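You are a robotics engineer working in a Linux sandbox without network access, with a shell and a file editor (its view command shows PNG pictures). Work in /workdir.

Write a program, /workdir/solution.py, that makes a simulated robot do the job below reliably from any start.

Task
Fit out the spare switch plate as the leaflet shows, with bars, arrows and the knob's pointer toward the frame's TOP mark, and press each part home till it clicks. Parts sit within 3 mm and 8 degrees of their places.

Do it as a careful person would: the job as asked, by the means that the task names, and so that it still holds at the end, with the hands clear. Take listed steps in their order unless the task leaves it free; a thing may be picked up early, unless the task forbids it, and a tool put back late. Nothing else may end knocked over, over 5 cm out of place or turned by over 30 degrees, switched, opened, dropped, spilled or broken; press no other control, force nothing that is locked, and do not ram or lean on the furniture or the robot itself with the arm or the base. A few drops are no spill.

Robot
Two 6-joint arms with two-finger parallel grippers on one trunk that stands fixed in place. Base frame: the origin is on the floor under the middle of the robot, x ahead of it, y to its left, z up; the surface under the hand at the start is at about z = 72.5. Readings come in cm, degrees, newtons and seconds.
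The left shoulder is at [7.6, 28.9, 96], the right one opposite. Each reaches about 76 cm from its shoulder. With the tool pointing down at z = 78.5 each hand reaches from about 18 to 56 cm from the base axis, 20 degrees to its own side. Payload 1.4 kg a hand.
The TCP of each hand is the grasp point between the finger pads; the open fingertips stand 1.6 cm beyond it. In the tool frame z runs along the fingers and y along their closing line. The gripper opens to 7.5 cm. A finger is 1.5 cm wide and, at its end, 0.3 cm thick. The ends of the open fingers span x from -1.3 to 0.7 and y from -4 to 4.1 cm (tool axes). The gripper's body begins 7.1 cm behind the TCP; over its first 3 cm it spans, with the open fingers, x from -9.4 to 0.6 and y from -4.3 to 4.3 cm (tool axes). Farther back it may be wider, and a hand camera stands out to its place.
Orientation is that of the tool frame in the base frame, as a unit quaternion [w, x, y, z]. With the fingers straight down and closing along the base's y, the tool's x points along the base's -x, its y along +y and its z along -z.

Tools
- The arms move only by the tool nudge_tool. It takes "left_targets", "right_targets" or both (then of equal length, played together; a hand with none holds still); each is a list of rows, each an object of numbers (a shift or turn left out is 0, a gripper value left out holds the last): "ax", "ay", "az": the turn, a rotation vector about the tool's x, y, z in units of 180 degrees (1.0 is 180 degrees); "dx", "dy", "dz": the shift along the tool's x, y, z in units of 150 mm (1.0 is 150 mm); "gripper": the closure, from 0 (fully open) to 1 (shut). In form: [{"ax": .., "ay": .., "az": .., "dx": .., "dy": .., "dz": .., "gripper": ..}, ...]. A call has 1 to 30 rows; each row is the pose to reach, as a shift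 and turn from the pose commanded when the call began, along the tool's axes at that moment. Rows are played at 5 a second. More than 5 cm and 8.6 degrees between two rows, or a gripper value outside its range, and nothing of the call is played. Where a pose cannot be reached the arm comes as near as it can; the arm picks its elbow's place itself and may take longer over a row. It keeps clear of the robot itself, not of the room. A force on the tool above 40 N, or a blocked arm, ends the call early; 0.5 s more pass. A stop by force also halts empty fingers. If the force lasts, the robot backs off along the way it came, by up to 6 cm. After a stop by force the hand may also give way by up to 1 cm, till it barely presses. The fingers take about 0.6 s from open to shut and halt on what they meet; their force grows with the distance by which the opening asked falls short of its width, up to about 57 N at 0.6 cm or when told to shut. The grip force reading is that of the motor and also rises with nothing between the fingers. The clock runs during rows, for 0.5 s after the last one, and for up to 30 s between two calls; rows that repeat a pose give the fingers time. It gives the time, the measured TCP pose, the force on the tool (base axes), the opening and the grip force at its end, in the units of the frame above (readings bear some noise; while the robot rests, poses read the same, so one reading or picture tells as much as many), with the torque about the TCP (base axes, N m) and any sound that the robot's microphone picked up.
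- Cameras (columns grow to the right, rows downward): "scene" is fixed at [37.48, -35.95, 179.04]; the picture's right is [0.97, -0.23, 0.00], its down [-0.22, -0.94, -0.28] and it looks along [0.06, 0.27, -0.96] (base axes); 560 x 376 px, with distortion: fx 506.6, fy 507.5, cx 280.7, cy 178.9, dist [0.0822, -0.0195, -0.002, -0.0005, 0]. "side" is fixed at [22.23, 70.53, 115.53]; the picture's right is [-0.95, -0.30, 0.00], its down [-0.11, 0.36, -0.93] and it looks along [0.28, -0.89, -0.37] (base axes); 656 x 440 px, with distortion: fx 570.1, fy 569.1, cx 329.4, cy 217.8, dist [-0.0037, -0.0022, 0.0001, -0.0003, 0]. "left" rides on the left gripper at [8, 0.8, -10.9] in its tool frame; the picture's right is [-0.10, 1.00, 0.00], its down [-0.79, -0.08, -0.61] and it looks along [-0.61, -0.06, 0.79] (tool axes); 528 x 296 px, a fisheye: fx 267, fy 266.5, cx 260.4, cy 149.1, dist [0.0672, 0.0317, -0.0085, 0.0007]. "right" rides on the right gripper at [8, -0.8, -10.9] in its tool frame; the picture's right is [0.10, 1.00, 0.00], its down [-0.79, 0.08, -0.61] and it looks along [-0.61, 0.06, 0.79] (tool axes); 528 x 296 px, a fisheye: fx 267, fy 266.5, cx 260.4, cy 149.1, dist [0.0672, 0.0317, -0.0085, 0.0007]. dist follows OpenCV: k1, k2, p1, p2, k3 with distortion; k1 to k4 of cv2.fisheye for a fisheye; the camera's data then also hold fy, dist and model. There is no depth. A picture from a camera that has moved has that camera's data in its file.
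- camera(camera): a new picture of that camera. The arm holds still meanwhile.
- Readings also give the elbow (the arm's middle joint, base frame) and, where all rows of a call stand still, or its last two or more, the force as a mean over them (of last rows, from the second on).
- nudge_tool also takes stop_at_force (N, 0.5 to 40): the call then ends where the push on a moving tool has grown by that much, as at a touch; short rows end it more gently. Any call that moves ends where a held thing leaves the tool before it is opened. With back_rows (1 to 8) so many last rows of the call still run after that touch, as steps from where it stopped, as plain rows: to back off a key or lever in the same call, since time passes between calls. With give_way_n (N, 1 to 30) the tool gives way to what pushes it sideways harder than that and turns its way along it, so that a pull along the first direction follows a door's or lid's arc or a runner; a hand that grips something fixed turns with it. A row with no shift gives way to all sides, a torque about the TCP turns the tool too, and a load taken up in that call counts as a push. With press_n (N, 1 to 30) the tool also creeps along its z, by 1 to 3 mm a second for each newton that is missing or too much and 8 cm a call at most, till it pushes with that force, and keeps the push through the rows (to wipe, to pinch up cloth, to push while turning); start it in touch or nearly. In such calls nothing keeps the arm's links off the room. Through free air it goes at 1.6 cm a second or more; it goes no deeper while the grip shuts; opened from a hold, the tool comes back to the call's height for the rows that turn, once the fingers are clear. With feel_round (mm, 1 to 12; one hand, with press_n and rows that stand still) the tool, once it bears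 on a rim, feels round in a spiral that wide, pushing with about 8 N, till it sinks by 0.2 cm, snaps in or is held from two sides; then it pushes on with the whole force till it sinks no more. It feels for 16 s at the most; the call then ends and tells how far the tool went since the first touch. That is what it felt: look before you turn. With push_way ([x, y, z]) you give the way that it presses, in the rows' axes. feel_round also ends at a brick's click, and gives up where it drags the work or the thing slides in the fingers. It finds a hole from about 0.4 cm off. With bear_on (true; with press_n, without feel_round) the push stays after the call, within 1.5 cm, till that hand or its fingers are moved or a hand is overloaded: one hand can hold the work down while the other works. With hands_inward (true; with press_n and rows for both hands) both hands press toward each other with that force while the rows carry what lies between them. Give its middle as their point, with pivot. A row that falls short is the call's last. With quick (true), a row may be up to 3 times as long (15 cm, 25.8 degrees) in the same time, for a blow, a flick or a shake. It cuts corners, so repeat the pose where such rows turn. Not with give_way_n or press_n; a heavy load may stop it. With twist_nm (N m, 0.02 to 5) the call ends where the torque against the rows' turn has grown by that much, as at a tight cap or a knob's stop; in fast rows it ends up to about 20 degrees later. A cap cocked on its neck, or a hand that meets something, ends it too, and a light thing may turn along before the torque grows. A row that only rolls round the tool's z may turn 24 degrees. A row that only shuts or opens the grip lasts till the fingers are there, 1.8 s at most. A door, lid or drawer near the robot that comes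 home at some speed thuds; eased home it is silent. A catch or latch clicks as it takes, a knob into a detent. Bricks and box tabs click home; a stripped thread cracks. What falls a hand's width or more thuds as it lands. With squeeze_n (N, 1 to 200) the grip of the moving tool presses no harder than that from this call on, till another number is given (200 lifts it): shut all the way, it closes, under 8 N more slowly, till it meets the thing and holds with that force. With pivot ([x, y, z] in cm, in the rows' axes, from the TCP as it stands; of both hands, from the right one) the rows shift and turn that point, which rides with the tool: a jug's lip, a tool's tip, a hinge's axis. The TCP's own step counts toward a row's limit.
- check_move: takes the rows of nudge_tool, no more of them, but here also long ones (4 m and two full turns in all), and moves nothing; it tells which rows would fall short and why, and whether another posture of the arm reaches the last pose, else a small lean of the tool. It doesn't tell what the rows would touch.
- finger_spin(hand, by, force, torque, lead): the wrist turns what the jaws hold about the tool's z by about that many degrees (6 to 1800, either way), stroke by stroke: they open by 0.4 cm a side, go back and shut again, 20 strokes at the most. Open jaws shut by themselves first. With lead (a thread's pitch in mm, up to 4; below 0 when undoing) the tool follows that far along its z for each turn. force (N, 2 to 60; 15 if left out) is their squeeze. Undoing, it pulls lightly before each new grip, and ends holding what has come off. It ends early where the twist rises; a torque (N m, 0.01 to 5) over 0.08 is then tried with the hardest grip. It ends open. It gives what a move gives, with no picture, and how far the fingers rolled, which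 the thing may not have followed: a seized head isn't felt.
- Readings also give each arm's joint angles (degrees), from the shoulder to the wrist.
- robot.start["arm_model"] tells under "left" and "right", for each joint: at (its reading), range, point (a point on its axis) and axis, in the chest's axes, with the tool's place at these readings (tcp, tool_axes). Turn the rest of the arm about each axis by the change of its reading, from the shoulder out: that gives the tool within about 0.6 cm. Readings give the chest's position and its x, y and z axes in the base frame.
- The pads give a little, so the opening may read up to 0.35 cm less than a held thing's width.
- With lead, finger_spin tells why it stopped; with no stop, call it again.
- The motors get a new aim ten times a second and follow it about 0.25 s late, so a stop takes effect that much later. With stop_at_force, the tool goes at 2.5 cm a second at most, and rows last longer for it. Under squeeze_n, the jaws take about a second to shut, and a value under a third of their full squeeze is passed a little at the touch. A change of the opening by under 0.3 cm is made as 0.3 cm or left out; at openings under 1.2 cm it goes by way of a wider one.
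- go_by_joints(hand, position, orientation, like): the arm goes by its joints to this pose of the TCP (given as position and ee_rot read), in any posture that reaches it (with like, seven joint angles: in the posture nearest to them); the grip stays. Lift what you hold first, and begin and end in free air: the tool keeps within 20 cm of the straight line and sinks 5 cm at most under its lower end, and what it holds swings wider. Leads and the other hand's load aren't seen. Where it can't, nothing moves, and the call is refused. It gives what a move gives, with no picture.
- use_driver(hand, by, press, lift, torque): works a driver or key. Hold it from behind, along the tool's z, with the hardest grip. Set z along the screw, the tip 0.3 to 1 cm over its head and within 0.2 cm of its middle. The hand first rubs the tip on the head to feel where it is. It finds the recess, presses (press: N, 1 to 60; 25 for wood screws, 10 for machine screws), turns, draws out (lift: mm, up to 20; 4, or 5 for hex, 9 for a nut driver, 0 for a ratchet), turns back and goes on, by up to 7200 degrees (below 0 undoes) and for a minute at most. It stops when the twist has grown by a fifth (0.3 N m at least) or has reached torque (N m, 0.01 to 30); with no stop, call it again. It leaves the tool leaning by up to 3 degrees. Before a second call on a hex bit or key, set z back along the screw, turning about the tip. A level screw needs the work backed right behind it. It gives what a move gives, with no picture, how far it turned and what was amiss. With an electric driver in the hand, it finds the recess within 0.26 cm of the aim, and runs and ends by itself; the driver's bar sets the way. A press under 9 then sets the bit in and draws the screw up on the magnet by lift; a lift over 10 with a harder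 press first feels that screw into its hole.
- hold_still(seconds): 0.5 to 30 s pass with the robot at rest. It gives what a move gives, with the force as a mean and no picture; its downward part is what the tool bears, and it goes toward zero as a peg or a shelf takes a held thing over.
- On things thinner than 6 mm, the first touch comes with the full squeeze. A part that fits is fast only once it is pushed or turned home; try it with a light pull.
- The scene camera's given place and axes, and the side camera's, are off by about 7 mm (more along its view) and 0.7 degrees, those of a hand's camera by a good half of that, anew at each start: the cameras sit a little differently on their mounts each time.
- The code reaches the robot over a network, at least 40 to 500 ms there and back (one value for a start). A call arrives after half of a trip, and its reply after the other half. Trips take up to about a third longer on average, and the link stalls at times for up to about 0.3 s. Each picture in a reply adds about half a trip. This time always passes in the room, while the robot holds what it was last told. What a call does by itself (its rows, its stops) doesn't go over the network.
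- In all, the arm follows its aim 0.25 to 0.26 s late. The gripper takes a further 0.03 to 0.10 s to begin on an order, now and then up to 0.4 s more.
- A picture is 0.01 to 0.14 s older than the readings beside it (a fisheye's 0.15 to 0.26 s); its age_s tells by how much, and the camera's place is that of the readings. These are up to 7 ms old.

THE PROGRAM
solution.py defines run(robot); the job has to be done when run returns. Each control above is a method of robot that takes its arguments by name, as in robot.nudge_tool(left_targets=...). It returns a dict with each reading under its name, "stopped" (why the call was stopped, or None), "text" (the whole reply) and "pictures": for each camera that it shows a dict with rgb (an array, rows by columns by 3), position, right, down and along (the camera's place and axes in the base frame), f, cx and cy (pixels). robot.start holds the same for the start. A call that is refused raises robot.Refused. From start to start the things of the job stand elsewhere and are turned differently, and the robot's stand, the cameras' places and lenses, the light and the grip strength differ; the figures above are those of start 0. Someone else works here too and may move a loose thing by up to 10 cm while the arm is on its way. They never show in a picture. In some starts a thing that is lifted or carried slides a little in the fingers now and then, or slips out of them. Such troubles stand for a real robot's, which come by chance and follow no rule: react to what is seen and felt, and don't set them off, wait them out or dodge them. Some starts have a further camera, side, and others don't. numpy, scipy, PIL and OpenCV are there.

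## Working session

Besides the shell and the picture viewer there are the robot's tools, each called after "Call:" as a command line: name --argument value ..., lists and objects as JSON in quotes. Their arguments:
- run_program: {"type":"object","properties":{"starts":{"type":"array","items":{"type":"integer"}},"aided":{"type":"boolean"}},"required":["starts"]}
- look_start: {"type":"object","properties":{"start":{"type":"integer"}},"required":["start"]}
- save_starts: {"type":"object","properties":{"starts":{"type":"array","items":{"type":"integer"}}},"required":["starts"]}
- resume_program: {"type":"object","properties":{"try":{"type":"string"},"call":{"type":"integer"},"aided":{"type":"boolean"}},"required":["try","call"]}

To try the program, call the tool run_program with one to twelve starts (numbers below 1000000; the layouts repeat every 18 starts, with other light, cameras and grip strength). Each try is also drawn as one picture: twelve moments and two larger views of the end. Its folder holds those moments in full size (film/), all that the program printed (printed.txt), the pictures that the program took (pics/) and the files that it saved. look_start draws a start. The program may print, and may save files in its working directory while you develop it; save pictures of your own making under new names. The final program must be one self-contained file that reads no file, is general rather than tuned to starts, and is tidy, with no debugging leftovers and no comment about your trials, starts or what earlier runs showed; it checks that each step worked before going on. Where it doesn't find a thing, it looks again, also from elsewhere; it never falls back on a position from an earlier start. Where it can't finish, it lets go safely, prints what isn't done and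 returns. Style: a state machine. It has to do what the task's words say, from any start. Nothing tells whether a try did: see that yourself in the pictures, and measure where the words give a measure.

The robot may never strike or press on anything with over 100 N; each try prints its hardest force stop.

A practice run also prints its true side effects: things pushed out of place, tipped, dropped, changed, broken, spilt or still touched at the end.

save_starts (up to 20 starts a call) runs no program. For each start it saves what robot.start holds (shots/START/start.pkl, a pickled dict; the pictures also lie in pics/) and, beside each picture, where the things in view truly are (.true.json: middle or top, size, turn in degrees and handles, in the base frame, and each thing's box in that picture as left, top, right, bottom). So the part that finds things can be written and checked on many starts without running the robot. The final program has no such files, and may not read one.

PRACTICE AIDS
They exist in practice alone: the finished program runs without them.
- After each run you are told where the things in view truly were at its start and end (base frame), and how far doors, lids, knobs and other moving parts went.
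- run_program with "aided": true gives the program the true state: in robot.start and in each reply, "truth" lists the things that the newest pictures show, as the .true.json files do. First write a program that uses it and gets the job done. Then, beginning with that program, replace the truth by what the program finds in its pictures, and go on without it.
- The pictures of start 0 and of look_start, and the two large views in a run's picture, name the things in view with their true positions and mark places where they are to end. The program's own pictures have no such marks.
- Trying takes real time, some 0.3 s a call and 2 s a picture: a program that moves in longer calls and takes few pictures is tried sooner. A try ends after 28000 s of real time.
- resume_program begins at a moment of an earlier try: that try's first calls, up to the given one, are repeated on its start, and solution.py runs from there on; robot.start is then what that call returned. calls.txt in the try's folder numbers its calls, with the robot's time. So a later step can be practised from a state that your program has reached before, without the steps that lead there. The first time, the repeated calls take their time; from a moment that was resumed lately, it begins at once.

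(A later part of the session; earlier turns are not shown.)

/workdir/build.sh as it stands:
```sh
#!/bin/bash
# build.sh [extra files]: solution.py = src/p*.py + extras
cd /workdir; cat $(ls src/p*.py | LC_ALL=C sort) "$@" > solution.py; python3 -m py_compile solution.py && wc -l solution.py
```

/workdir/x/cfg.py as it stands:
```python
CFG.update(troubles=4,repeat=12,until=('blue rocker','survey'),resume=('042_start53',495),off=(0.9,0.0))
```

View /workdir/runs/044_start77/film.png

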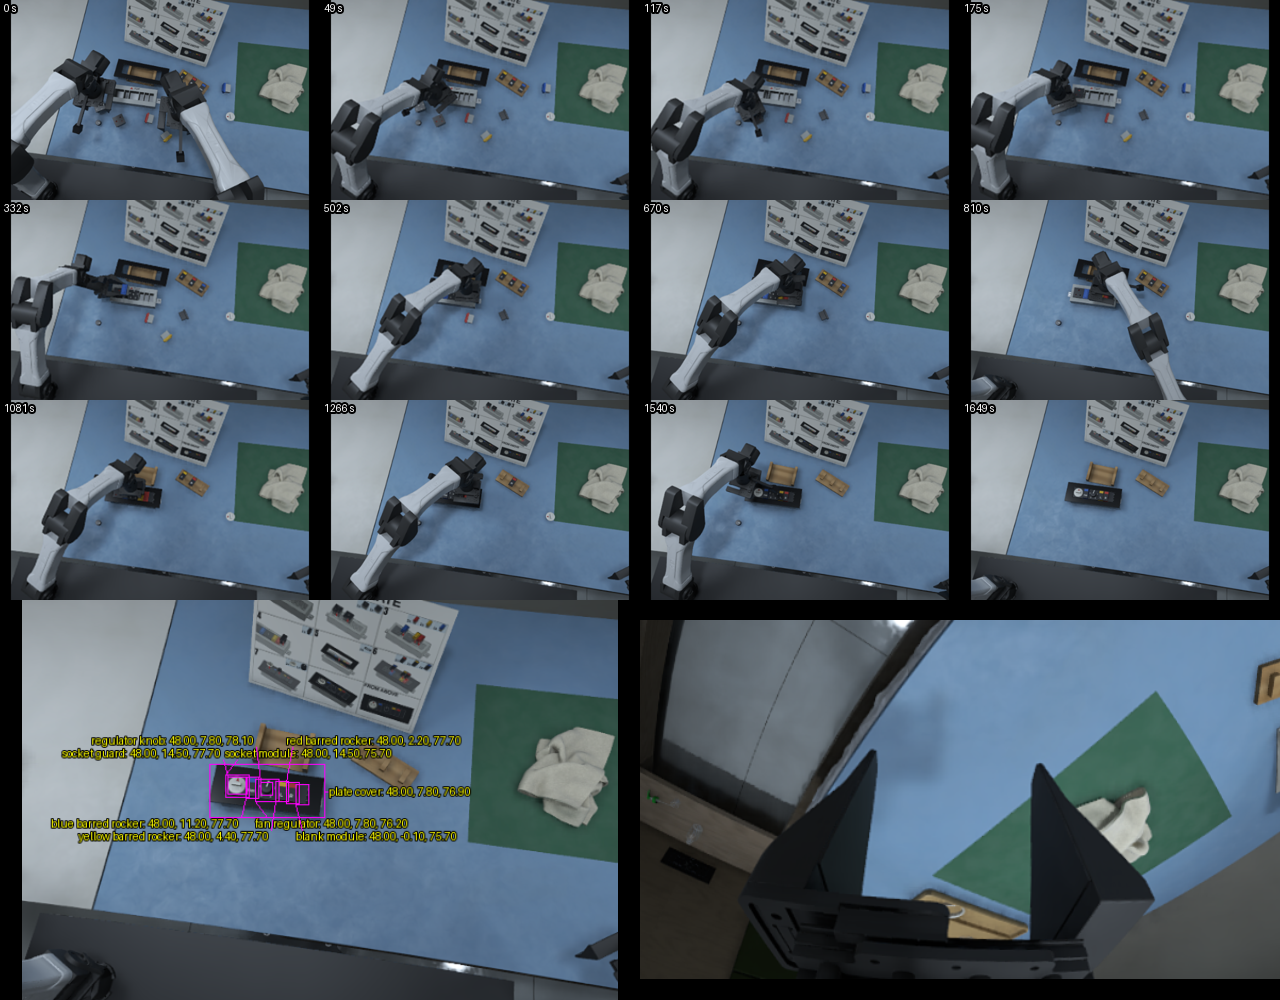

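```bash
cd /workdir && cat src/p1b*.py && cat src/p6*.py
```

```text
# ---------------------------------------------------------------- the things of the job

BAY = 2.25
FRAME_TOP = 3.95
BODY = 2.4
FACE = 3.17
BOSS = 3.57
SEAT = FRAME_TOP - BODY
COLOURS = ('blue', 'yellow', 'red')
HALVES, QUARTERS = (0, 180), (0, 90, 180, 270)
HOLES = [(0.0, 1.15, 0.33), (-0.94, -1.0, 0.25), (0.94, -1.0, 0.25)]


def module(bays, body, face):
    return [(box(bays * BAY - 0.48, 3.76, 0, BODY), body), (box(bays * BAY - 0.09, 4.47, BODY, FACE), face)]


def switch(colour):
    return Shape(module(1, 'grey', colour) + [(box(1.22, 3.52, FACE, BOSS), colour)], turns=HALVES, usual=(1, 0, 0))


def rocker(colour):
    return Shape([(box(2.1, 4.4, 0, 0.75), 'black')], [(box(1.74, 1.03, 0.75, 0.753, y=1.38), colour)], turns=HALVES)


def raised(solids, z):
    return [(corners + z * UP, material) for corners, material in solids]


COVER = [(rail, 'black') for rail in ring((24.5, 8.9), (18.26, 4.66), 0, 0.6)]
REST = [(box(13.2, 9.2, 0, 0.38), 'wood')] + [(box(1.2, 9.15, 0.38, 2.8, x=x), 'wood') for x in (-6, 6)]
POSTS = (-5.2, 0, 5.2)
BOARD = [(box(15, 6.4, 0, 0.9), 'wood')] + [(box(1.05, 3.3, 0.9, 2.1, x=x), 'wood') for x in POSTS]
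SHAPES = {
    'frame': Shape([(wall, 'grey') for wall in ring((20.4, 7.95), (17.68, 3.9), 0, FRAME_TOP)]
                   + [(box(0.32, 3.9, 0, FRAME_TOP, x=k * BAY), 'grey') for k in (-2, -1, 1, 2, 3)]
                   + [(box(17.68, 3.9, 0, 0.4), 'grey')], [(arrow(1.37, 2.7, 3.66, FRAME_TOP, x=-1.49), 'red')], 0.25, HALVES),
    'rest': Shape(REST, [], 0.3, HALVES),
    'full rest': Shape(REST + raised(COVER, 2.8), [], 0.3, HALVES),
    'board': Shape(BOARD, [], 0.3, HALVES),
    'full board': Shape(BOARD + [(box(2.1, 4.4, 1.68, 2.43, x=x), 'black') for x in POSTS], [], 0.3, HALVES),
    'cover': Shape(COVER, [], 0.25, HALVES),
    'socket': Shape(module(2, 'grey', 'black'), [(disc(r, FACE, FACE + 0.003, x, y, 12), 'hole') for x, y, r in HOLES],
                    turns=QUARTERS),
    'regulator': Shape(module(2, 'grey', 'black'), [(disc(0.3, FACE, 4.05, sides=12), 'grey'),
                                                    (arrow(0.72, 2.04, 1.38, FACE), 'white')], turns=QUARTERS),
    'blank': Shape(module(1, 'black', 'black'), turns=HALVES, usual=(1, 0, 0)),
    'knob': Shape([(disc(1.18, 0, 1.48, sides=32), 'black')], [(box(0.3, 1.08, 1.48, 1.483, y=0.6), 'white')]),
    'guard': Shape([(disc(2.0, 0.65, 0.92, sides=40), 'white'), (box(2.1, 0.52, 0.92, 2.0), 'white')]
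                   + [(disc(r - 0.03, 0, 0.65, x, y, 8), 'white') for x, y, r in HOLES],
                   [(arrow(0.78, 0.88, 1.72, 0.92), 'red')]),
    **{colour + ' switch': switch(colour) for colour in COLOURS},
    **{colour + ' rocker': rocker(colour) for colour in COLOURS},
}

# How a part goes in. Heights above its place: where it meets the rim, where it is caught, and how low the fingers should take it.
# Its slant (degrees) and offset along x and y at the rim: it dips in with one corner, and then slides till that corner bears.
# A part that goes over its seat has negative slants. Last, the height of the face that the fingertips press, how far they
# are apart, and by how many degrees the line between them may leave the part's y.
Fit = collections.namedtuple('Fit', 'rim caught low slants offsets face opening skew')
FITS = {
    'socket': Fit(BODY, 1.7, 0.9, (4.5, 4.5), (0.3, 0.3), FACE, 0, 90),
    'regulator': Fit(BODY, 1.7, 0.9, (4.5, 4.5), (0.3, 0.3), FACE, 2.0, 90),
    **{colour + ' switch': Fit(BODY, 1.75, 1.2, (7, 4.5), (0.13, 0.3), BOSS, 0, 90) for colour in COLOURS},
    'blank': Fit(BODY, 1.75, 1.2, (7, 4.5), (0.2, 0.3), FACE, 0, 90),
    'cover': Fit(1.0, 1.6, 1.1, None, None, 0.6, 6.6, 20),
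    **{colour + ' rocker': Fit(BOSS - FACE, 0.28, 0.12, (-9, -4.5), (x, 0.45), 0.75, 0, 90)
       for colour, x in zip(COLOURS, (-0.35, -0.35, 0.35))},
    'guard': Fit(0.65, 0.4, 0.1, (0, 6), (0, 0.42), 0.92, 1.8, 20),
    'knob': Fit(0.88, 0.5, 0.1, (0, -4), (0, 0.42), 1.48, 0, 90),
}

# The cover's way in: x, y, z, its slants about y and x, and the force along x, y and z with which it is to bear there.
COVER_WAY = [(0.7, 0.6, 2.6, 2, -10, 0, 0, 0), (0.7, 0.6, 1.0, 2, -10, 0, 0, -3), (-0.2, 0.5, 0.9, 2, -10, -4.5, 0, -1.5),
             (-0.2, -0.1, 0.85, 1.5, -10, -4, -3, -2), (-0.2, -0.1, 0.7, 1, -9, -2, -2, -3)]

# The leaflet's order, and each part's place on the frame.
LEAFLET = {
    'socket': shift(-3 * BAY, 0, SEAT),
    'regulator': shift(0, 0, SEAT),
    'blue switch': shift(-1.5 * BAY, 0, SEAT),
    'yellow switch': shift(1.5 * BAY, 0, SEAT),
    'red switch': shift(2.5 * BAY, 0, SEAT),
    'blank': shift(3.5 * BAY, 0, SEAT),
    'cover': shift(z=FRAME_TOP),
    'blue rocker': shift(-1.5 * BAY, 0, SEAT + FACE),
    'yellow rocker': shift(1.5 * BAY, 0, SEAT + FACE),
    'red rocker': shift(2.5 * BAY, 0, SEAT + FACE),
    'guard': shift(-3 * BAY, 0, SEAT + FACE - 0.65),
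    'knob': shift(0, 0, SEAT + FACE),
}
CAPS = [name for name in LEAFLET if FITS[name].rim < 1]


def kind(name):
    return name.split()[-1]


def seat_of(name, things):
    return things['frame'] @ LEAFLET[name]


def off_seat(name, things, T):
    """Shift and rotation vector by which a part at this pose is off its seat."""
    return min((between(seat, T) for seat in seat_of(name, things) @ SHAPES[name].twins), key=lambda off: np.abs(off[3:]).sum())


def way_in(name, side):
    """A part's poses, from its seat's: above the rim, on it, slid along it, and in; and further forces to bear with.

    It comes from one side along y. A round fit has no corner to bear on, so the part goes in zigzags; they are wide because
    friction holds the soft arm back. The cover stays slanted, since a finger is in its window; it drops as it is let go.
    """
    rim, _, low, slants, offsets = FITS[name][:5]
    if name == 'cover':
        rows = COVER_WAY
    else:
        (x, y), way = offsets, np.sign(offsets[0])
        if not way:
            slides, hold = [(1.6 * (-1) ** k, along) for k, along in enumerate(np.linspace(y, -y, 14))], 0
        else:
            slides, hold = ([(-1.6 * way, -1.6)], 0.7) if name in CAPS else ([(-1.4 * way, -1.4)], 0.3)
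        slant = -slants[0] * way, slants[1]
        rows = [(x, y, rim + 1.6, *slant), *[(*place, rim - 0.6, *slant) for place in [(x, y), *slides]],
                (-hold * way, -hold, low - 0.8, 0, 0)]
        rows = np.pad(rows, ((0, 0), (0, 3)))
    rows = np.multiply(rows, (1, side, 1, 1, side, 1, side, 1))
    return pose(p=rows[:, :3]) @ turn('y', rows[:, 3]) @ turn('x', rows[:, 4]), rows[:, 5:]


# ---------------------------------------------------------------- what stands where

DOWN = turn('y', 180)
PARKED = [np.array([58.0, 0, 103, 74, 0, 0]), np.array([90.0, 0, 103, 74, 0, 0])]
SEATED = sigmas(0.04, 0.04, 0.04, 0.3, 0.3, 0.4)
STEADY, IN_GRIP, SLIPPED = (0.08, 0.08, 0.08, 1, 1, 1), (0.2, 0.1, 0.2, 1.2, 1.2, 1.2), (0.5, 0.15, 0.5, 2, 10, 2)
IN_LINE, LOOSE = sigmas(0.02, 0.02, 0.4, 1.5, 1.5, 3), sigmas(0.15, 0.15, 0.4, 3, 3, 3)
Held = collections.namedtuple('Held', 'arm name T width')


def clear_of_stand(T):
    """Whether the gripper keeps away from the shelf that the robot stands on."""
    corners = xf(T, HAND.corners)
    return ((corners[..., 0] > 18) | (corners[..., 2] > 97)).all(-1)


def share_found(bodies):
    """The share of the bodies' edges that a fit has found; a few edges count for little."""
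    return sum(body.match * body.points for body in bodies) / (sum(body.points for body in bodies) + 5)


class Bench:
    """The robot's two arms, and the poses of the things as its cameras last showed them."""

    def __init__(self, robot):
        self.robot, self.rig = robot, Rig()
        self.arms = {hand: Arm(robot, self.rig, hand) for hand in SHOULDERS}
        self.things, self.seated, self.refuted, self.table_colours = {}, [], [], {}
        self.held, self.scene_error = None, np.eye(4)

    def relief(self, *but):
        return Relief([(SHAPES[name], T) for name, T in self.things.items() if name not in but])

    def middle(self, name):
        return xf(self.things[name], SHAPES[name].centre)

    # moving through free air

    def route(self, arm, q):
        """Dense postures to a posture: up, over the things by the joints, and down."""
        poses, relief = self.rig.tool(arm.hand, np.linspace(arm.aim, q, 80)), self.relief()
        gap = np.minimum(relief.tool_gap(poses, 7.5, 1.5), relief.tool_gap(poses, 2.5, 1.5))
        if self.held and self.held.arm is arm:
            gap = np.minimum(gap, relief.gap(xf(poses @ self.held.T, thinned(SHAPES[self.held.name].edge, 0.5)), 1.5))
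        steps = np.arange(len(poses))
        lift = np.max(1.3 - gap - 0.1 * np.maximum(np.abs(steps - steps[:, None]) - 8, 0), axis=1, initial=0)
        over = pose(p=lift[:, None] * UP) @ poses
        return np.vstack([arm.straight(poses[0], over[0]), self.rig.joints(arm.hand, over), arm.straight(over[-1], poses[-1])])

    def go(self, arm, q, opening=None):
        path = paced(arm.hand, self.route(arm, q), 2.2 if self.held else 3.0, 7.5)
        arm.play(np.vstack([path, q, q]), opening)

    def park(self, arm, k=0):
        q = PARKED[k] * [np.sign(SHOULDERS[arm.hand][1]), 1, 1, 1, 1, 1]
        if np.abs(q - arm.aim).max() > 5:
            self.go(arm, q)

    def travel(self, arm, q, opening=None):
        """Takes an arm to a posture, after the other arm has made way."""
        for other in self.arms.values():
            if other is not arm and other.aim[0] * np.sign(SHOULDERS[other.hand][1]) < 45:
                self.park(other)
        self.go(arm, q, opening)

    def viewpoint(self, point, arms, distance=19.0, heading=None, steepness=60):
        """The arm and the posture from which a hand camera has the best view of a point."""
        yaw, pitch, lean, offset, away = np.array(list(itertools.product(
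            range(-135, 136, 15), range(-30, 51, 10), (0, -40, 40), (0, 8), distance + np.arange(0, 40, 3)))).T
        options, relief = [], self.relief()
        for arm in arms:
            tools = turn('z', yaw) @ turn('x', lean) @ turn('y', -pitch) @ DOWN
            cameras = tools @ self.rig.errors(arm.hand)[2]
            sight = (cameras @ turn('x', offset))[:, :3, 2]
            tools[:, :3, 3] = point - sight * away[:, None] - cameras[:, :3, 3]
            q = self.rig.joints(arm.hand, tools)
            slope = np.degrees(np.arcsin(-sight[:, 2]))
            cost = away + 0.15 * np.abs(slope - steepness) + 0.1 * np.abs(lean) + 0.01 * np.abs(q - arm.aim).sum(1)
            cost += 0.3 * np.maximum(38 - q[:, 2], 0)
            cost += np.maximum(40 - slope, 0) ** 2 / 40 if heading is None else 0.2 * np.abs(yaw - heading)
            good = np.flatnonzero((leeway(q) > 6) & clear_of_stand(tools) & (tools[:, 2, 3] > TABLE + 6.5))
            good = good[relief.tool_gap(tools[good], 7.5, 1.5) > 2]
            options += [(cost[k], arm, q[k]) for k in good]
        if not options:
            raise Trouble('no hand camera can see the place')
        return min(options, key=lambda option: option[0])[1:]

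    def fingertips(self, name, point, opening, skew):
        """The arm, the tool's pose and its point of touch that are best for pressing at a point of a part's seat."""
        seat = seat_of(name, self.things)
        yaw, pitch = np.array([(yaw, pitch) for yaw in range(0, 360, 10) if min(yaw % 180, -yaw % 180) <= skew
                               for pitch in (-32, -24, -16, -8, 8, 16, 24, 32, 40)]).T
        touches = np.c_[np.where(pitch > 0, 0.65, -0.55), 0 * pitch, np.full(len(pitch), TIP)]
        tools = seat @ shift(*point) @ turn('z', yaw) @ turn('y', -pitch) @ DOWN @ pose(p=-touches)
        relief = Relief([(SHAPES[other], T) for other, T in {**self.things, name: seat}.items()])
        gaps, options = relief.tool_gap(shift(z=0.5) @ tools, opening, 0.4), []
        for arm, k in itertools.product(self.arms.values(), np.flatnonzero((gaps > 0.2) & clear_of_stand(tools))):
            q = self.rig.joints(arm.hand, tools[k])
            aim = pushing(arm.hand, q, touches[k], -30 * UP)
            slack = leeway(np.array([q, aim, self.rig.joints(arm.hand, shift(z=4) @ tools[k])])).min()
            cost = (pitch[k] / 25) ** 2 + np.abs(aim - q)[3:].sum() / 15 + max(16 - slack, 0) ** 2 / 40
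            cost += 5 * max(0.45 - gaps[k], 0) + 0.01 * np.abs(q - arm.aim).sum()
            if slack > 3:
                options.append((cost, arm, tools[k], touches[k]))
        if not options:
            raise Trouble('no hand can press there')
        return min(options, key=lambda option: option[0])[1:]

    # looking

    def picture(self, camera):
        """A picture is older than the readings, so the arm that bears the camera first comes to rest."""
        self.arms.get(camera, self.arms['left']).rest()
        return View(self.robot.camera(camera=camera)['pictures'][camera])

    def sort_colours(self, camera, view):
        if camera not in self.table_colours:
            self.table_colours[camera] = view.table_colour()
        view.sort_colours(self.table_colours[camera])

    def scene_view(self):
        """A picture of the scene camera, with the arms masked."""
        view = self.picture('scene')
        view.T = view.T @ self.scene_error
        for hand, arm in self.arms.items():
            for shape, T in gripper(arm.tool, 7.5) + list(zip(LINKS, links(hand, arm.q))):
                view.hidden |= view.outline(shape, T, 8)
        self.sort_colours('scene', view)
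        return view

    def level_scene(self, view):
        """Corrects the scene camera's pose by the things that lie flat in its picture."""
        given = view.T
        bodies = {name: Body(SHAPES[name], T, ON_TABLE) for name, T in self.things.items()}
        fit(view, list(bodies.values()), sigmas(0.5, 0.5, 1.0, 0.5, 0.5, 0.5), (2.5, 2, 1.5, 1.5))
        self.scene_error = self.scene_error @ inv(given) @ view.T
        self.things.update({name: body.T for name, body in bodies.items()})

    def recheck(self, view):
        """Forgets the loose things that the scene camera plainly shows to be gone."""
        for name in set(self.things) - {'frame', *self.seated}:
            shape, T = SHAPES[name], self.things[name]
            if view.shows(view.pixels(xf(T, shape.corners)), 8).all():
                find = best_turn(view, Body(shape, T, ON_TABLE), backdrop(view, self.things, name)[0])
                LOG.append(('recheck', name, round(float(find.merit), 2), round(float(apart(T, find.body.T)[0]), 2)))
                if find.merit < STILL_THERE or apart(T, find.body.T)[0] > 1:
                    del self.things[name]

    def hand_view(self, arm):
        """A picture of a hand camera, at the pose that the rig expects, with the gripper masked."""
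        view = self.picture(arm.hand)
        self.rig.move_on(arm.hand, arm.q)
        view.T, _, view.prior = self.rig.expect(functools.partial(self.rig.camera, arm.hand, arm.q))
        for shape, T in fingers(arm.tool, arm.opening):
            view.hidden |= view.outline(shape, T, 3)
        view.hidden[int(0.79 * view.size[1]):] = 1
        self.sort_colours(arm.hand, view)
        return view

    def anchors(self, but=None):
        """The frame and what sits in it."""
        return [Body(SHAPES[name], self.things[name], None if name == 'frame' else SEATED)
                for name in ['frame'] + self.seated if name != but]

    def refine(self, arm, view, bodies, guess):
        """Fits the hand camera and the bodies together; the rig learns from it if their edges were found."""
        information = fit(view, bodies, view.prior, (3, 2, 1.5), guess)
        good = share_found(bodies) > 0.5
        if good:
            self.rig.learn(functools.partial(self.rig.camera, arm.hand, arm.q), view.T, information)
        return good

    def bearing(self, arm, view, anchors, others=()):
        """The share of the anchors' edges that can be found in a hand camera's picture, and the camera's pose for that."""
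        expected, guess, tries = view.T, None, []
        while len(tries) < 4:
            fit(view, anchors + list(others), view.prior, (4, 3, 2, 1.5), guess)
            tries.append((share_found(anchors), view.T))
            view.T = expected
            if tries[-1][0] > 0.78:
                break
            if len(tries) > 1 and max(match for match, _ in tries) < 0.5:
                self.rig.doubt(arm.hand)
                view.prior = self.rig.expect(functools.partial(self.rig.camera, arm.hand, arm.q))[2]
            guess = inv(seek(view, anchors, list(others), expected, view.prior / 1.5)) @ expected
        LOG.append(('bearing', [round(float(t[0]), 2) for t in tries], sum(b.points for b in anchors)))
        return max(tries, key=lambda entry: entry[0])

    def measure_mount(self, arm):
        """Finds how the hand camera sits on the tool, from the outline of the fingers."""
        def model(x):
            return self.rig.errors(arm.hand, x)[2]

        for opening, reaches in ((7.5, (14, 10, 6, 4, 3, 2, 2)), (2.0, (7, 5, 3, 2, 2)), (4.5, (5, 3, 2, 2))):
            arm.grip(opening)
            view = self.picture(arm.hand)
            view.T, _, prior = self.rig.expect(model)
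            body = Body(FingerOutline(arm.opening), np.eye(4))
            information = fit(view, [body], prior, reaches)
            if body.match > 0.5:
                self.rig.learn(model, view.T, information)

    def sight_frame(self, arm, heading, steepness):
        """Looks at the frame, to learn the arm's errors. Tells whether it was seen."""
        frame = self.things['frame']
        self.travel(*self.viewpoint(frame[:3, 3] + FRAME_TOP * UP, [arm], 22.0, heading, steepness), 7.5)
        view = self.hand_view(arm)
        match, camera = self.bearing(arm, view, self.anchors())
        return match > 0.68 and self.refine(arm, view, self.anchors(), camera)

    def observe(self, arm, name, afresh):
        """Measures a loose thing, where it is taken to be, with a hand camera. Tells whether it is there.

        Afresh, it may also lie on another side, lean on something, or prove to be one of the things that look like it.
        """
        view, body, middle = self.hand_view(arm), Body(SHAPES[name], self.things[name], ON_TABLE), self.middle(name)
        others, odds = backdrop(view, self.things, name)
        options = [(name, best_fit(view, body, others, odds, sigmas(0.5, 0.5, 0.003, 0.02, 0.02, 18 / body.shape.radius)))]
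        if afresh:
            group = next(group for group in SEARCH_ORDER if name in group)
            options += [(other, identify(view, other, middle[:2], self.things, others, odds, True))
                        for other in group if other not in self.seated]
        options = [option for option in options if option[0] == name or option[1].merit > FOUND]
        found, find = max(options, key=lambda option: option[1].merit + 0.06 * (option[0] == name))
        LOG.append(('observe', name, [(o[0], round(float(o[1].merit), 2), round(float(o[1].body.match), 2)) for o in options]))
        del self.things[name]
        if find.merit > STILL_THERE or find.body.match > 0.8:
            self.measure_around(arm, view, found, find)
        else:
            self.refuted.append(middle)
        return name in self.things

    def search(self, arm, name, spot):
        """Searches round a spot with a hand camera, doubting the small things there: the part may have been taken for one."""
        doubted = [other for other in self.things if other not in self.seated and SHAPES[other].radius < 5
                   and np.abs(self.middle(other) - spot).max() < 12]
        found = {other: T for other, T in self.things.items() if other not in doubted}
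        locate(self.hand_view(arm), found, np.repeat(spot[:2], 2) + (-12, 12, -12, 12), True, self.refuted)
        if name in found:
            self.things[name] = found[name]
            for other in doubted:
                if np.linalg.norm(self.middle(other) - self.middle(name)) < 2:
                    del self.things[other]

    def measure_around(self, arm, view, name, find):
        """Fits a found thing together with those round it that are where they should be."""
        expected, view.T, middle = view.T, find.camera, xf(find.body.T, find.body.shape.centre)
        bodies = {other: Body(SHAPES[other], T, ON_TABLE) for other, T in self.things.items()
                  if other != name and np.linalg.norm(self.middle(other) - middle) < 9 + SHAPES[other].radius}
        fit(view, [Body(find.body.shape, find.body.T, measured=False), *bodies.values()], None, (6, 4, 2.5, 1.5))
        for other, body in bodies.items():
            body.measured = body.match > 0.7 and body.points > 30
        LOG.append(('around', [(o, round(float(b.match), 2), b.points) for o, b in bodies.items()]))
        bodies[name], view.T = find.body, expected
        self.refine(arm, view, list(bodies.values()), find.camera)
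        LOG.append(('camera', werr(expected, view.T)))
        correction = self.rig.camera(arm.hand, arm.q) @ inv(view.T)
        self.things.update({other: correction @ body.T for other, body in bodies.items()
                            if body.measured and other not in ['frame', *self.seated]})

    def align_with(self, arm, name):
        """Learns the arm's errors from a loose thing that has just been measured."""
        bodies = [Body(SHAPES[other], T, measured=other == name) for other, T in self.things.items()]
        self.refine(arm, self.hand_view(arm), bodies, None)

    def held_body(self, spread):
        """The held thing as a body that a fit may move. A picture tells little of how far away a small one is."""
        arm, name, T, _ = self.held
        prior = sigmas(*np.multiply(spread, (1, 1, 0.2 if name in CAPS else 1, 1, 1, 1)))
        return Body(SHAPES[name], arm.tool @ T, prior, arm.tool @ shift(z=1) @ turn('y', -33), held=True)

    def measure_held(self):
        """Measures how the held thing sits in the fingers. Gives how far it has moved there, or None if it is not seen."""
        arm, name, before, _ = self.held
        view, shape = self.hand_view(arm), SHAPES[name]
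        finds = [best_fit(view, body, [], view.odds, body.prior) for body in map(self.held_body, (IN_GRIP, SLIPPED))]
        find = finds[int(finds[1].merit > finds[0].merit + 0.12)]
        LOG.append(('held', [round(float(t[0]), 2) for t in finds], between(arm.tool, find.body.T @ inv(before)) * [1, 1, 1, 57.3, 57.3, 57.3], arm.opening))
        if find.merit < STILL_THERE and find.body.match < OUTLINED:
            return None
        self.held = self.held._replace(T=inv(arm.tool) @ find.body.T)
        return np.linalg.norm(xf(self.held.T, shape.corners) - xf(before, shape.corners), axis=1).mean()

    def watch(self, arm):
        """Measures the held thing and the frame against each other. Tells whether both were seen."""
        view, anchors, shape = self.hand_view(arm), self.anchors(), SHAPES[self.held.name]
        match, camera = self.bearing(arm, view, anchors, [Body(shape, arm.tool @ self.held.T, held=True, measured=False)])
        body = self.held_body(STEADY)
        good = match > 0.55 and self.refine(arm, view, [body] + anchors, camera)
        if good:
            self.held = self.held._replace(T=self.rig.errors(arm.hand)[2] @ inv(view.T) @ body.T)
        LOG.append(('watch', good, round(float(body.match), 2), body.points, [(round(float(b.match), 2), b.points) for b in anchors if b.points]))
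        return good and body.match > OUTLINED

    def inspect(self, arm, name):
        """Measures a part that has been let go in its place, against the frame. Tells whether it is there."""
        view, anchors, shape = self.hand_view(arm), self.anchors(name), SHAPES[name]
        expected, (match, view.T) = view.T, self.bearing(arm, view, anchors, [Body(shape, self.things[name], measured=False)])
        *_, height, _, _, yaw = off_seat(name, self.things, self.things[name])
        in_line = seat_of(name, self.things) @ twist(np.array([0, 0, np.clip(height, 0, FITS[name].caught), 0, 0, yaw]))
        finds = [best_fit(view, Body(shape, T, prior), anchors, view.odds, prior)
                 for T, prior in ((in_line, IN_LINE), (self.things[name], LOOSE))]
        find = finds[int(finds[1].merit > finds[0].merit + 0.12)]
        LOG.append(('in line or loose', [(round(float(f.merit), 2), round(float(f.body.match), 2)) for f in finds], *[off_seat(name, self.things, f.body.T) * [1, 1, 1, 57.3, 57.3, 57.3] for f in finds]))
        view.T = expected
        there = match > 0.55 and self.refine(arm, view, [find.body] + anchors, find.camera)
        there &= find.merit > STILL_THERE or find.body.match > 0.6
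        LOG.append(('inspect', name, round(float(find.merit), 2), round(float(find.body.match), 2), find.body.points, off_seat(name, self.things, find.body.T) * [1, 1, 1, 57.3, 57.3, 57.3]))
        if there:
            self.things[name] = find.body.T
        return there
```

```bash
cd /workdir && cat src/p2*.py; tail -75 runs/044_start77/calls.txt | cut -c1-150; ls runs/044_start77/pics | tail -30
```

```text
# ---------------------------------------------------------------- pictures and edges

class View:
    """A picture with its lens. T is the camera's pose, prior what is known of it; hidden marks what the robot covers."""

    def __init__(self, picture):
        self.image = np.asarray(picture['rgb'], np.float32)
        self.size = np.array(self.image.shape[1::-1])
        self.focal = np.array([picture['f'], picture.get('fy', picture['f'])])
        self.middle = np.array([picture['cx'], picture['cy']])
        self.dist = np.array(picture.get('dist', np.zeros(5)), float)
        self.fisheye = picture.get('model') == 'fisheye'
        axes = np.array([picture['right'], picture['down'], picture['along']], float).T
        self.T = pose(Rotation.from_matrix(axes).as_matrix(), picture['position'])
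        self.hidden = np.zeros(self.image.shape[:2], np.uint8)
        self.tones = self.odds = self.prior = None

    def project(self, X):
        """Pixels of points given in the camera's axes."""
        k = self.dist
        if self.fisheye:
            r = np.hypot(X[..., 0], X[..., 1]) + 1e-9
            a = np.minimum(np.arctan2(r, X[..., 2]), 1.5)
            b = a * a
            scale = a * (1 + b * (k[0] + b * (k[1] + b * (k[2] + b * k[3])))) / r
            return X[..., :2] * scale[..., None] * self.focal + self.middle
        x, y = np.moveaxis(np.clip(X[..., :2] / np.maximum(X[..., 2:], 1e-3), -1.3, 1.3), -1, 0)
        b = x * x + y * y
        gain = 1 + b * (k[0] + b * (k[1] + b * k[4]))
        bent = [x * gain + 2 * k[2] * x * y + k[3] * (b + 2 * x * x), y * gain + k[2] * (b + 2 * y * y) + 2 * k[3] * x * y]
        return np.stack(bent, -1) * self.focal + self.middle

    def pixels(self, points):
        return self.project(xf(inv(self.T), points))

    def rays(self, pixels):
        K = np.array([[self.focal[0], 0, self.middle[0]], [0, self.focal[1], self.middle[1]], [0, 0, 1]])
        undistort = cv2.fisheye.undistortPoints if self.fisheye else cv2.undistortPoints
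        flat = undistort(np.asarray(pixels, float).reshape(-1, 1, 2), K, self.dist)[:, 0]
        return unit(np.c_[flat, np.ones(len(flat))])

    def shows(self, pixels, border=4):
        inside = ((pixels > border) & (pixels < self.size - 1 - border)).all(-1)
        u, v = np.moveaxis(np.clip(pixels, 0, self.size - 1).round().astype(int), -1, 0)
        return inside & (self.hidden[v, u] == 0)

    def colours(self, pixels):
        grid = np.atleast_3d(pixels).reshape(len(pixels), -1, 2).astype(np.float32)
        return cv2.remap(self.image, grid[..., 0], grid[..., 1], cv2.INTER_CUBIC, borderMode=cv2.BORDER_REPLICATE)

    def table_colour(self):
        """The colour of the bluest large surface in the work area."""
        pixels = self.pixels(np.mgrid[25:70:60j, -30:30:60j, TABLE:TABLE:1j].reshape(3, -1).T)
        colours = np.maximum(self.colours(pixels[self.shows(pixels)])[:, 0], 0)
        warmth = np.log((colours[:, 0] + 8) / (colours[:, 2] + 8))
        return np.median(colours[np.abs(warmth - np.percentile(warmth, 15)) < 0.08], axis=0)

    def sort_colours(self, table):
        """Gives each pixel its odds, from -1 to 1, of showing each material."""
        self.tones = np.log((cv2.GaussianBlur(self.image, (0, 0), 0.6) + 8) / (table + 8)).astype(np.float32)
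        r, g, b = np.moveaxis(self.tones, -1, 0)
        light, warmth, green = (r + g + b) / 3, r - b, g - (r + b) / 2
        grain = 0.04 + 0.04 * np.clip(-light, 0, 2)
        misses = [((light - np.clip(light, dark, bright)) / soft) ** 2 + ((warmth - np.clip(warmth, cold, warm)) / grain) ** 2
                  + ((green - base - slope * warmth) / (grain + 0.03 * np.abs(warmth))) ** 2
                  for dark, bright, soft, cold, warm, base, slope in MATERIALS.values()]
        self.odds = (2 * np.exp(-0.5 * np.array(misses)) - 1) * (self.hidden == 0)
        self.odds[:, [0, -1]] = self.odds[:, :, [0, -1]] = 0

    def outline(self, shape, T, grow):
        """Mask of the pixels that a shape covers, grown by some pixels."""
        mask = np.zeros_like(self.hidden)
        X = xf(inv(self.T) @ T, shape.edge)
        for k in range(len(shape.solids)):
            pixels = self.project(X[(shape.owner == k) & (X[:, 2] > 0.5)])
            if len(pixels) > 2:
                cv2.fillConvexPoly(mask, cv2.convexHull(pixels.round().astype(np.int32)), 1)
        return cv2.dilate(mask, np.ones((2 * grow + 1,) * 2, np.uint8))

    def slopes(self, pixels, normals, reach):
        """Offsets along the normals, and how steeply the colour changes there."""
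        offsets = np.arange(-reach - 2.5, reach + 2.51, 0.5)
        across = normals[:, ::-1] * [1, -1]
        profile = np.mean([self.colours((pixels + t * across)[:, None] + offsets[:, None] * normals[:, None])
                           for t in (-1.5, -0.5, 0.5, 1.5)], axis=0)
        x = np.arange(-4, 5) * 0.5
        kernel = x * np.exp(-x * x / 1.28)
        slope = cv2.filter2D(profile, -1, (kernel / (kernel @ x))[None].astype(np.float32))
        return offsets[4:-4], np.linalg.norm(slope[:, 4:-4], axis=2)

    def ridges(self):
        """For eight directions, how clearly each pixel lies on an edge that faces that way."""
        smooth = cv2.GaussianBlur(self.image, (0, 0), 0.9)
        du, dv = [cv2.Sobel(smooth, -1, *order, scale=0.125) for order in ((1, 0), (0, 1))]
        steep = np.array([np.linalg.norm(np.cos(a) * du + np.sin(a) * dv, axis=2) for a in np.arange(8) * np.pi / 8])
        clear = np.maximum(steep - 2 * np.roll(steep, 4, axis=0) - 1, 0) / (cv2.dilate(steep.max(0), np.ones((3, 3))) + 4)
        return np.array([cv2.GaussianBlur(layer, (0, 0), 1.0) for layer in clear]) * (self.hidden == 0)

    def edges(self, pixels, normals, reach):
        """Offset and strength of the likeliest edge along each normal."""
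        offsets, steep = self.slopes(pixels, normals, reach)
        peak = (steep[:, 1:-1] >= steep[:, :-2]) & (steep[:, 1:-1] > steep[:, 2:])
        j = (peak * np.sqrt(steep[:, 1:-1]) * np.exp(-0.75 * (offsets[1:-1] / reach) ** 2)).argmax(1) + 1
        rows = np.arange(len(pixels))
        a, b, c = steep[rows, j - 1], steep[rows, j], steep[rows, j + 1]
        found = peak[rows, j - 1]
        return offsets[j] + found * 0.25 * (a - c) / np.minimum(a - 2 * b + c, -1e-6), found * b


class Body:
    """A shape at a pose T. With a prior (information on a twist about a pivot) a fit may move it."""

    def __init__(self, shape, T, prior=None, pivot=None, held=False, measured=True):
        self.shape, self.T, self.prior, self.held, self.measured = shape, T, prior, held, measured
        self.start, self.pivot = T, pose(p=xf(T, shape.centre)) if pivot is None else pivot
        self.match, self.points = 0.0, 0

    def moved(self, T, angle=0):
        """The same body with the same prior at another pose, both turned about its z."""
        body = copy.copy(self)
        body.T, body.start = T @ turn('z', angle), self.start @ turn('z', angle)
        return body


def first_hits(scene, rays):
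    """Distance, body, material and face normal that each ray meets in a list of (shape, pose in the camera)."""
    depth, body, solid = np.full(len(rays), 1e9), np.full(len(rays), -1), np.zeros(len(rays), int)
    material, normal = np.zeros(len(rays), int), np.zeros((len(rays), 3))
    for i, (shape, T) in enumerate(scene):
        centre = xf(T, shape.centre)
        near = np.flatnonzero(centre @ centre - np.maximum(rays @ centre, 0) ** 2 < shape.radius ** 2)
        if len(near):
            t, k, n = shape.cast(inv(T)[:3, 3], rays[near] @ T[:3, :3])
            first = t < depth[near] - 1e-4
            near, k = near[first], k[first]
            depth[near], body[near], solid[near] = t[first], i, k
            material[near], normal[near] = shape.materials[k], n[first] @ T[:3, :3].T
    return depth, body, solid, material, normal


def visible_edges(view, scene, i, room=2.0):
    """Edge points of scene[i] that the picture shows clear of other edges, and the normals there."""
    shape, T = scene[i]
    facing = ((inv(T)[:3, 3] - shape.edge)[:, None] * shape.normals).sum(2) > 0
    index = np.flatnonzero(facing.any(1))
    X = xf(T, shape.edge[index])
    distance = np.linalg.norm(X, axis=1)
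    pixels = view.project(X)
    along = view.project(X + 0.01 * shape.along[index] @ T[:3, :3].T) - pixels
    keep = view.shows(pixels) & (X[:, 2] > 1) & (np.linalg.norm(along, axis=1) > 0.002 * view.focal[0] / distance)
    index, distance, pixels, normals = index[keep], distance[keep], pixels[keep], unit(along[keep])[:, ::-1] * [-1, 1]
    if not len(index) or not shape.solids:
        return index, normals
    offsets = np.array([-room, -0.15, 0.15, room])
    hits = first_hits(scene, view.rays((pixels + offsets[:, None, None] * normals).reshape(-1, 2)))
    depth, body, solid, material, normal = [hit.reshape((4, len(index)) + hit.shape[1:]) for hit in hits]
    pixel = distance / view.focal[0]

    def differ(a, b, parallel):
        step = np.abs(depth[a] - depth[b]) > 0.3 + 5 * pixel * abs(offsets[a] - offsets[b])
        bent = (normal[a] * normal[b]).sum(1) < parallel
        return (material[a] != material[b]) | (body[a] != body[b]) | ((body[a] >= 0) & (bent | step))

    own = (body == i) & (solid == shape.owner[index]) & (np.abs(depth - distance) < 0.1 + pixel)
    keep = (own[1] | own[2]) & differ(1, 2, 0.85) & (depth[1:3].min(0) > distance - 0.25 - pixel)
    keep &= ~differ(0, 1, 0.5) & ~differ(2, 3, 0.5)
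    return index[keep], normals[keep]


def edge_rows(view, X, normals):
    """How far the edges at the points X (camera axes) move along their normals with a twist of these points."""
    here = view.project(X)
    g = np.stack([((view.project(X + 0.001 * e) - here) * normals).sum(1) for e in np.eye(3)], 1) / 0.001
    return np.c_[g, np.cross(X, g)]


def adjoint(T):
    """Takes a twist about T's origin, in T's axes, to the axes in which T is given."""
    R, p = T[:3, :3], T[:3, 3]
    return np.block([[R, np.cross(p, R.T).T], [np.zeros((3, 3)), R]])


def fit(view, bodies, camera_prior=None, reaches=(5, 3, 2, 1.5), guess=None):
    """Moves the camera and the free bodies till their edges lie on the picture's. Held bodies ride with the camera.

    Each body is left with the share of its edges that were found. Returns what the picture tells of the camera's pose.
    """
    free = [body for body in bodies if body.prior is not None]
    start = view.T
    prior = np.zeros((6 + 6 * len(free),) * 2)
    for k, information in enumerate([1e10 * np.eye(6) if camera_prior is None else camera_prior] + [b.prior for b in free]):
        prior[6 * k:6 * k + 6, 6 * k:6 * k + 6] = information
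    x = np.zeros(len(prior))
    if guess is not None:
        view.T, x[:6] = guess, between(start, guess)
    for k, body in enumerate(free, 1):
        x[6 * k:6 * k + 6] = between(body.pivot, body.T @ inv(body.start) @ body.pivot)

    def to_camera(body):
        return inv(start if body.held else view.T)

    for reach in reaches:
        scene = [(body.shape, to_camera(body) @ body.T) for body in bodies]
        found = []
        for i, body in enumerate(bodies):
            body.match, body.points = 0.0, 0
            index, normals = visible_edges(view, scene, i) if body.measured else ([], [])
            if len(index) > 3:
                pixels = view.project(xf(scene[i][1], body.shape.edge[index]))
                offset, strength = view.edges(pixels, normals, reach)
                weight = np.clip((strength - 2.5) / 10, 0, 1) ** 2
                found.append((body, body.shape.edge[index], pixels + offset[:, None] * normals, normals, weight))
        for scale in (0.7 * reach, 0.4 * reach, 0.3 * reach):
            H, b = np.zeros_like(prior), np.zeros(len(x))
            for body, points, targets, normals, weight in found:
                X = xf(to_camera(body) @ body.T, points)
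                error = ((targets - view.project(X)) * normals).sum(1)
                rows, J = edge_rows(view, X, normals), np.zeros((len(X), len(x)))
                if not body.held:
                    J[:, :6] = -rows
                w = weight / (1 + (error / scale) ** 2) ** 2 / 0.6 ** 2
                if body.prior is not None:
                    k = 6 + 6 * free.index(body)
                    J[:, k:k + 6] = rows @ adjoint(to_camera(body) @ body.pivot @ pose(p=x[k:k + 3]))
                H, b = H + J.T @ (w[:, None] * J), b + J.T @ (w * error)
                body.match, body.points = np.mean((np.abs(error) < 0.8) & (weight > 0.01)), len(X)
            x += np.linalg.solve(H + prior, b - prior @ x)
            view.T = start @ twist(x[:6])
            for k, body in enumerate(free, 1):
                body.T = body.pivot @ twist(x[6 * k:6 * k + 6]) @ inv(body.pivot) @ body.start
    for body in bodies:
        if body.held:
            body.T = view.T @ inv(start) @ body.T
    return H[:6, :6] - H[:6, 6:] @ np.linalg.solve((H + prior)[6:, 6:], H[6:, :6])
910 1526.4 s nudge_tool
911 1528.2 s nudge_tool
912 1529.2 s nudge_tool
913 1530.2 s nudge_tool
914 1531.1 s nudge_tool
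915 1532.1 s nudge_tool
916 1533.3 s nudge_tool
917 1534.8 s nudge_tool
918 1536.5 s nudge_tool
919 1537.7 s hold_still
920 1537.8 s camera
921 1540.2 s hold_still
922 1540.2 s camera
923 1543.0 s nudge_tool
924 1544.1 s hold_still
925 1544.2 s camera
926 1550.3 s nudge_tool
927 1553.9 s nudge_tool
928 1555.1 s hold_still
929 1556.2 s hold_still
930 1556.3 s camera
931 1558.2 s nudge_tool
932 1562.4 s nudge_tool
933 1563.5 s hold_still
934 1565.0 s nudge_tool
935 1566.4 s nudge_tool
936 1568.0 s nudge_tool
937 1569.1 s hold_still
938 1569.2 s camera
939 1573.3 s nudge_tool
940 1574.4 s hold_still
941 1574.5 s camera
942 1575.8 s hold_still
943 1575.9 s camera
944 1580.3 s nudge_tool
945 1581.4 s hold_still
946 1582.5 s hold_still
947 1582.5 s camera
948 1584.9 s nudge_tool
949 1586.0 s hold_still
950 1586.1 s camera
951 1588.3 s nudge_tool
952 1589.3 s hold_still
953 1590.4 s hold_still
954 1590.5 s camera
955 1594.5 s nudge_tool
956 1595.6 s hold_still
957 1596.7 s hold_still
958 1596.7 s camera
959 1599.1 s nudge_tool
960 1605.7 s nudge_tool
961 1612.3 s nudge_tool
962 1615.1 s nudge_tool
963 1616.2 s hold_still
964 1616.2 s camera
965 1618.2 s nudge_tool
966 1619.8 s nudge_tool
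967 1621.2 s nudge_tool
968 1622.6 s nudge_tool
969 1623.7 s hold_still
970 1623.8 s camera
971 1627.7 s nudge_tool
972 1629.5 s nudge_tool
973 1630.6 s nudge_tool
974 1631.5 s nudge_tool
975 1632.5 s nudge_tool
976 1633.5 s nudge_tool
977 1634.8 s nudge_tool
978 1636.2 s nudge_tool
979 1638.0 s nudge_tool
980 1639.1 s hold_still
981 1639.2 s camera
982 1642.2 s nudge_tool
983 1647.2 s nudge_tool
984 1649.0 s nudge_tool
925_left.json
925_left.png
934_left.json
934_left.png
938_left.json
938_left.png
940_left.json
940_left.png
944_left.json
944_left.png
947_left.json
947_left.png
951_left.json
951_left.png
955_left.json
955_left.png
961_left.json
961_left.png
968_left.json
968_left.png
980_left.json
980_left.png
982_scene.json
982_scene.png
985_left.json
985_left.png
990_left.json
990_left.png
998_left.json
998_left.png
```

```bash
cd /workdir && cat > t54.py <<'E'
import sys,glob,cv2,numpy as np
rows=[]
for r in sys.argv[1:]:
    fs=[f for f in sorted(glob.glob(f'runs/{r}/pics/*.png'),key=lambda f:int(f.split('/')[-1].split('_')[0])) if 'scene' not in f][-4:]
    rows.append(np.hstack([cv2.putText((255*(cv2.imread(f)/255.)**0.7).astype(np.uint8),r[4:]+' '+f.split('/')[-1],(5,15),0,.5,(0,255,255)) for f in fs]))
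cv2.imwrite('v/k.jpg',np.vstack(rows))
E
python3 t54.py 044_start77 044_start72 044_start164 044_start65; cat runs/044_start77/pics/998_left.json; cat off.py | head -60; cat go.sh
```

```text
{"position": [27.68, 25.38, 90.16], "right": [0.4633, 0.8861, -0.0149], "down": [0.7312, -0.3728, 0.5712], "along": [0.5006, -0.2756, -0.8206], "f": 267.0, "cx": 260.4, "cy": 149.1, "fy": 266.5, "dist": [0.0672, 0.0317, -0.0085, 0.0007], "model": "fisheye", "age_s": 0.234}"""offline replay: job,state=load('015',114)"""
import glob,json,os,sys,pickle
for f in sorted(glob.glob('/workdir/src/p*.py'))+['/workdir/x/rec.py']: exec(compile(open(f).read(),f,'exec'))
os.makedirs('/tmp/off',exist_ok=True); os.chdir('/tmp/off')
def load_pic(f):
    d=json.load(open(f[:-4]+'.json')); d['rgb']=cv2.imread(f)[...,::-1].copy(); return d
class Offline:
    class Refused(Exception): pass
    def __init__(s,run,n):
        s.dir=glob.glob(f'/workdir/runs/{run}*')[0]; s.log=pickle.load(open(s.dir+'/rec.pkl','rb'))
        s.base=min(int(os.path.basename(f)[:-4]) for f in glob.glob(s.dir+'/st/*.pkl'))
        cams=[i for i,e in enumerate(s.log) if e[0]=='camera']; files=sorted(glob.glob(s.dir+'/pics/*.png'),key=lambda f:int(os.path.basename(f).split('_')[0]))[-len(cams):]
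        s.files=dict(zip(cams,files)); s.k=n-s.base; s.start=next(e[2] for e in s.log[:s.k][::-1]+s.log if 'left_position' in e[2])
    def nudge_tool(s,**kw):
        if s.k>=len(s.log): raise Stop
        if s.log[s.k][0]!='camera': s.k+=1
        return next(e[2] for e in s.log[:s.k][::-1] if 'left_position' in e[2])
    def hold_still(s,**kw):
        if s.k<len(s.log) and s.log[s.k][0]=='hold_still': s.k+=1
        return next(e[2] for e in s.log[:s.k][::-1]+[(0,0,s.start)] if 'left_position' in e[2])
    def camera(s,camera):
        while s.log[s.k][0]!='camera': s.k+=1
        s.k+=1; assert s.log[s.k-1][1]['camera']==camera; return {'pictures':{camera:load_pic(s.files[s.k-1])}}
def load(run,n):
    r=Offline(run,n); job=Job(Recorder(r)); return job,restore(job,f'{r.dir}/st/{n}.pkl')
def at(run,n):
    """job ready to take the picture of call n"""
    d=glob.glob(f'/workdir/runs/{run}*')[0]; m=max(k for k in (int(os.path.basename(f)[:-4]) for f in glob.glob(d+'/st/*.pkl')) if k<n)
    job,_=load(run,m); r=job.bench.robot.r; r.k=n-1-r.base; job.bench.robot.n=n-1
    for a in job.bench.arms.values(): a.note(next(e[2] for e in r.log[:r.k][::-1]+[(0,0,r.start)] if 'left_position' in e[2])); a.aim=a.q
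    return job,job.bench,job.bench.arms.get(r.log[r.k][1]['camera'])
def show(view,items,f='/workdir/v/o.jpg'): cv2.imwrite(f,overlay(view,items))
#!/bin/bash
# go.sh "python dict items for CFG"
cd /workdir; echo "CFG.update($1)" > x/cfg.py; ./build.sh x/rec.py x/cfg.py; date
```

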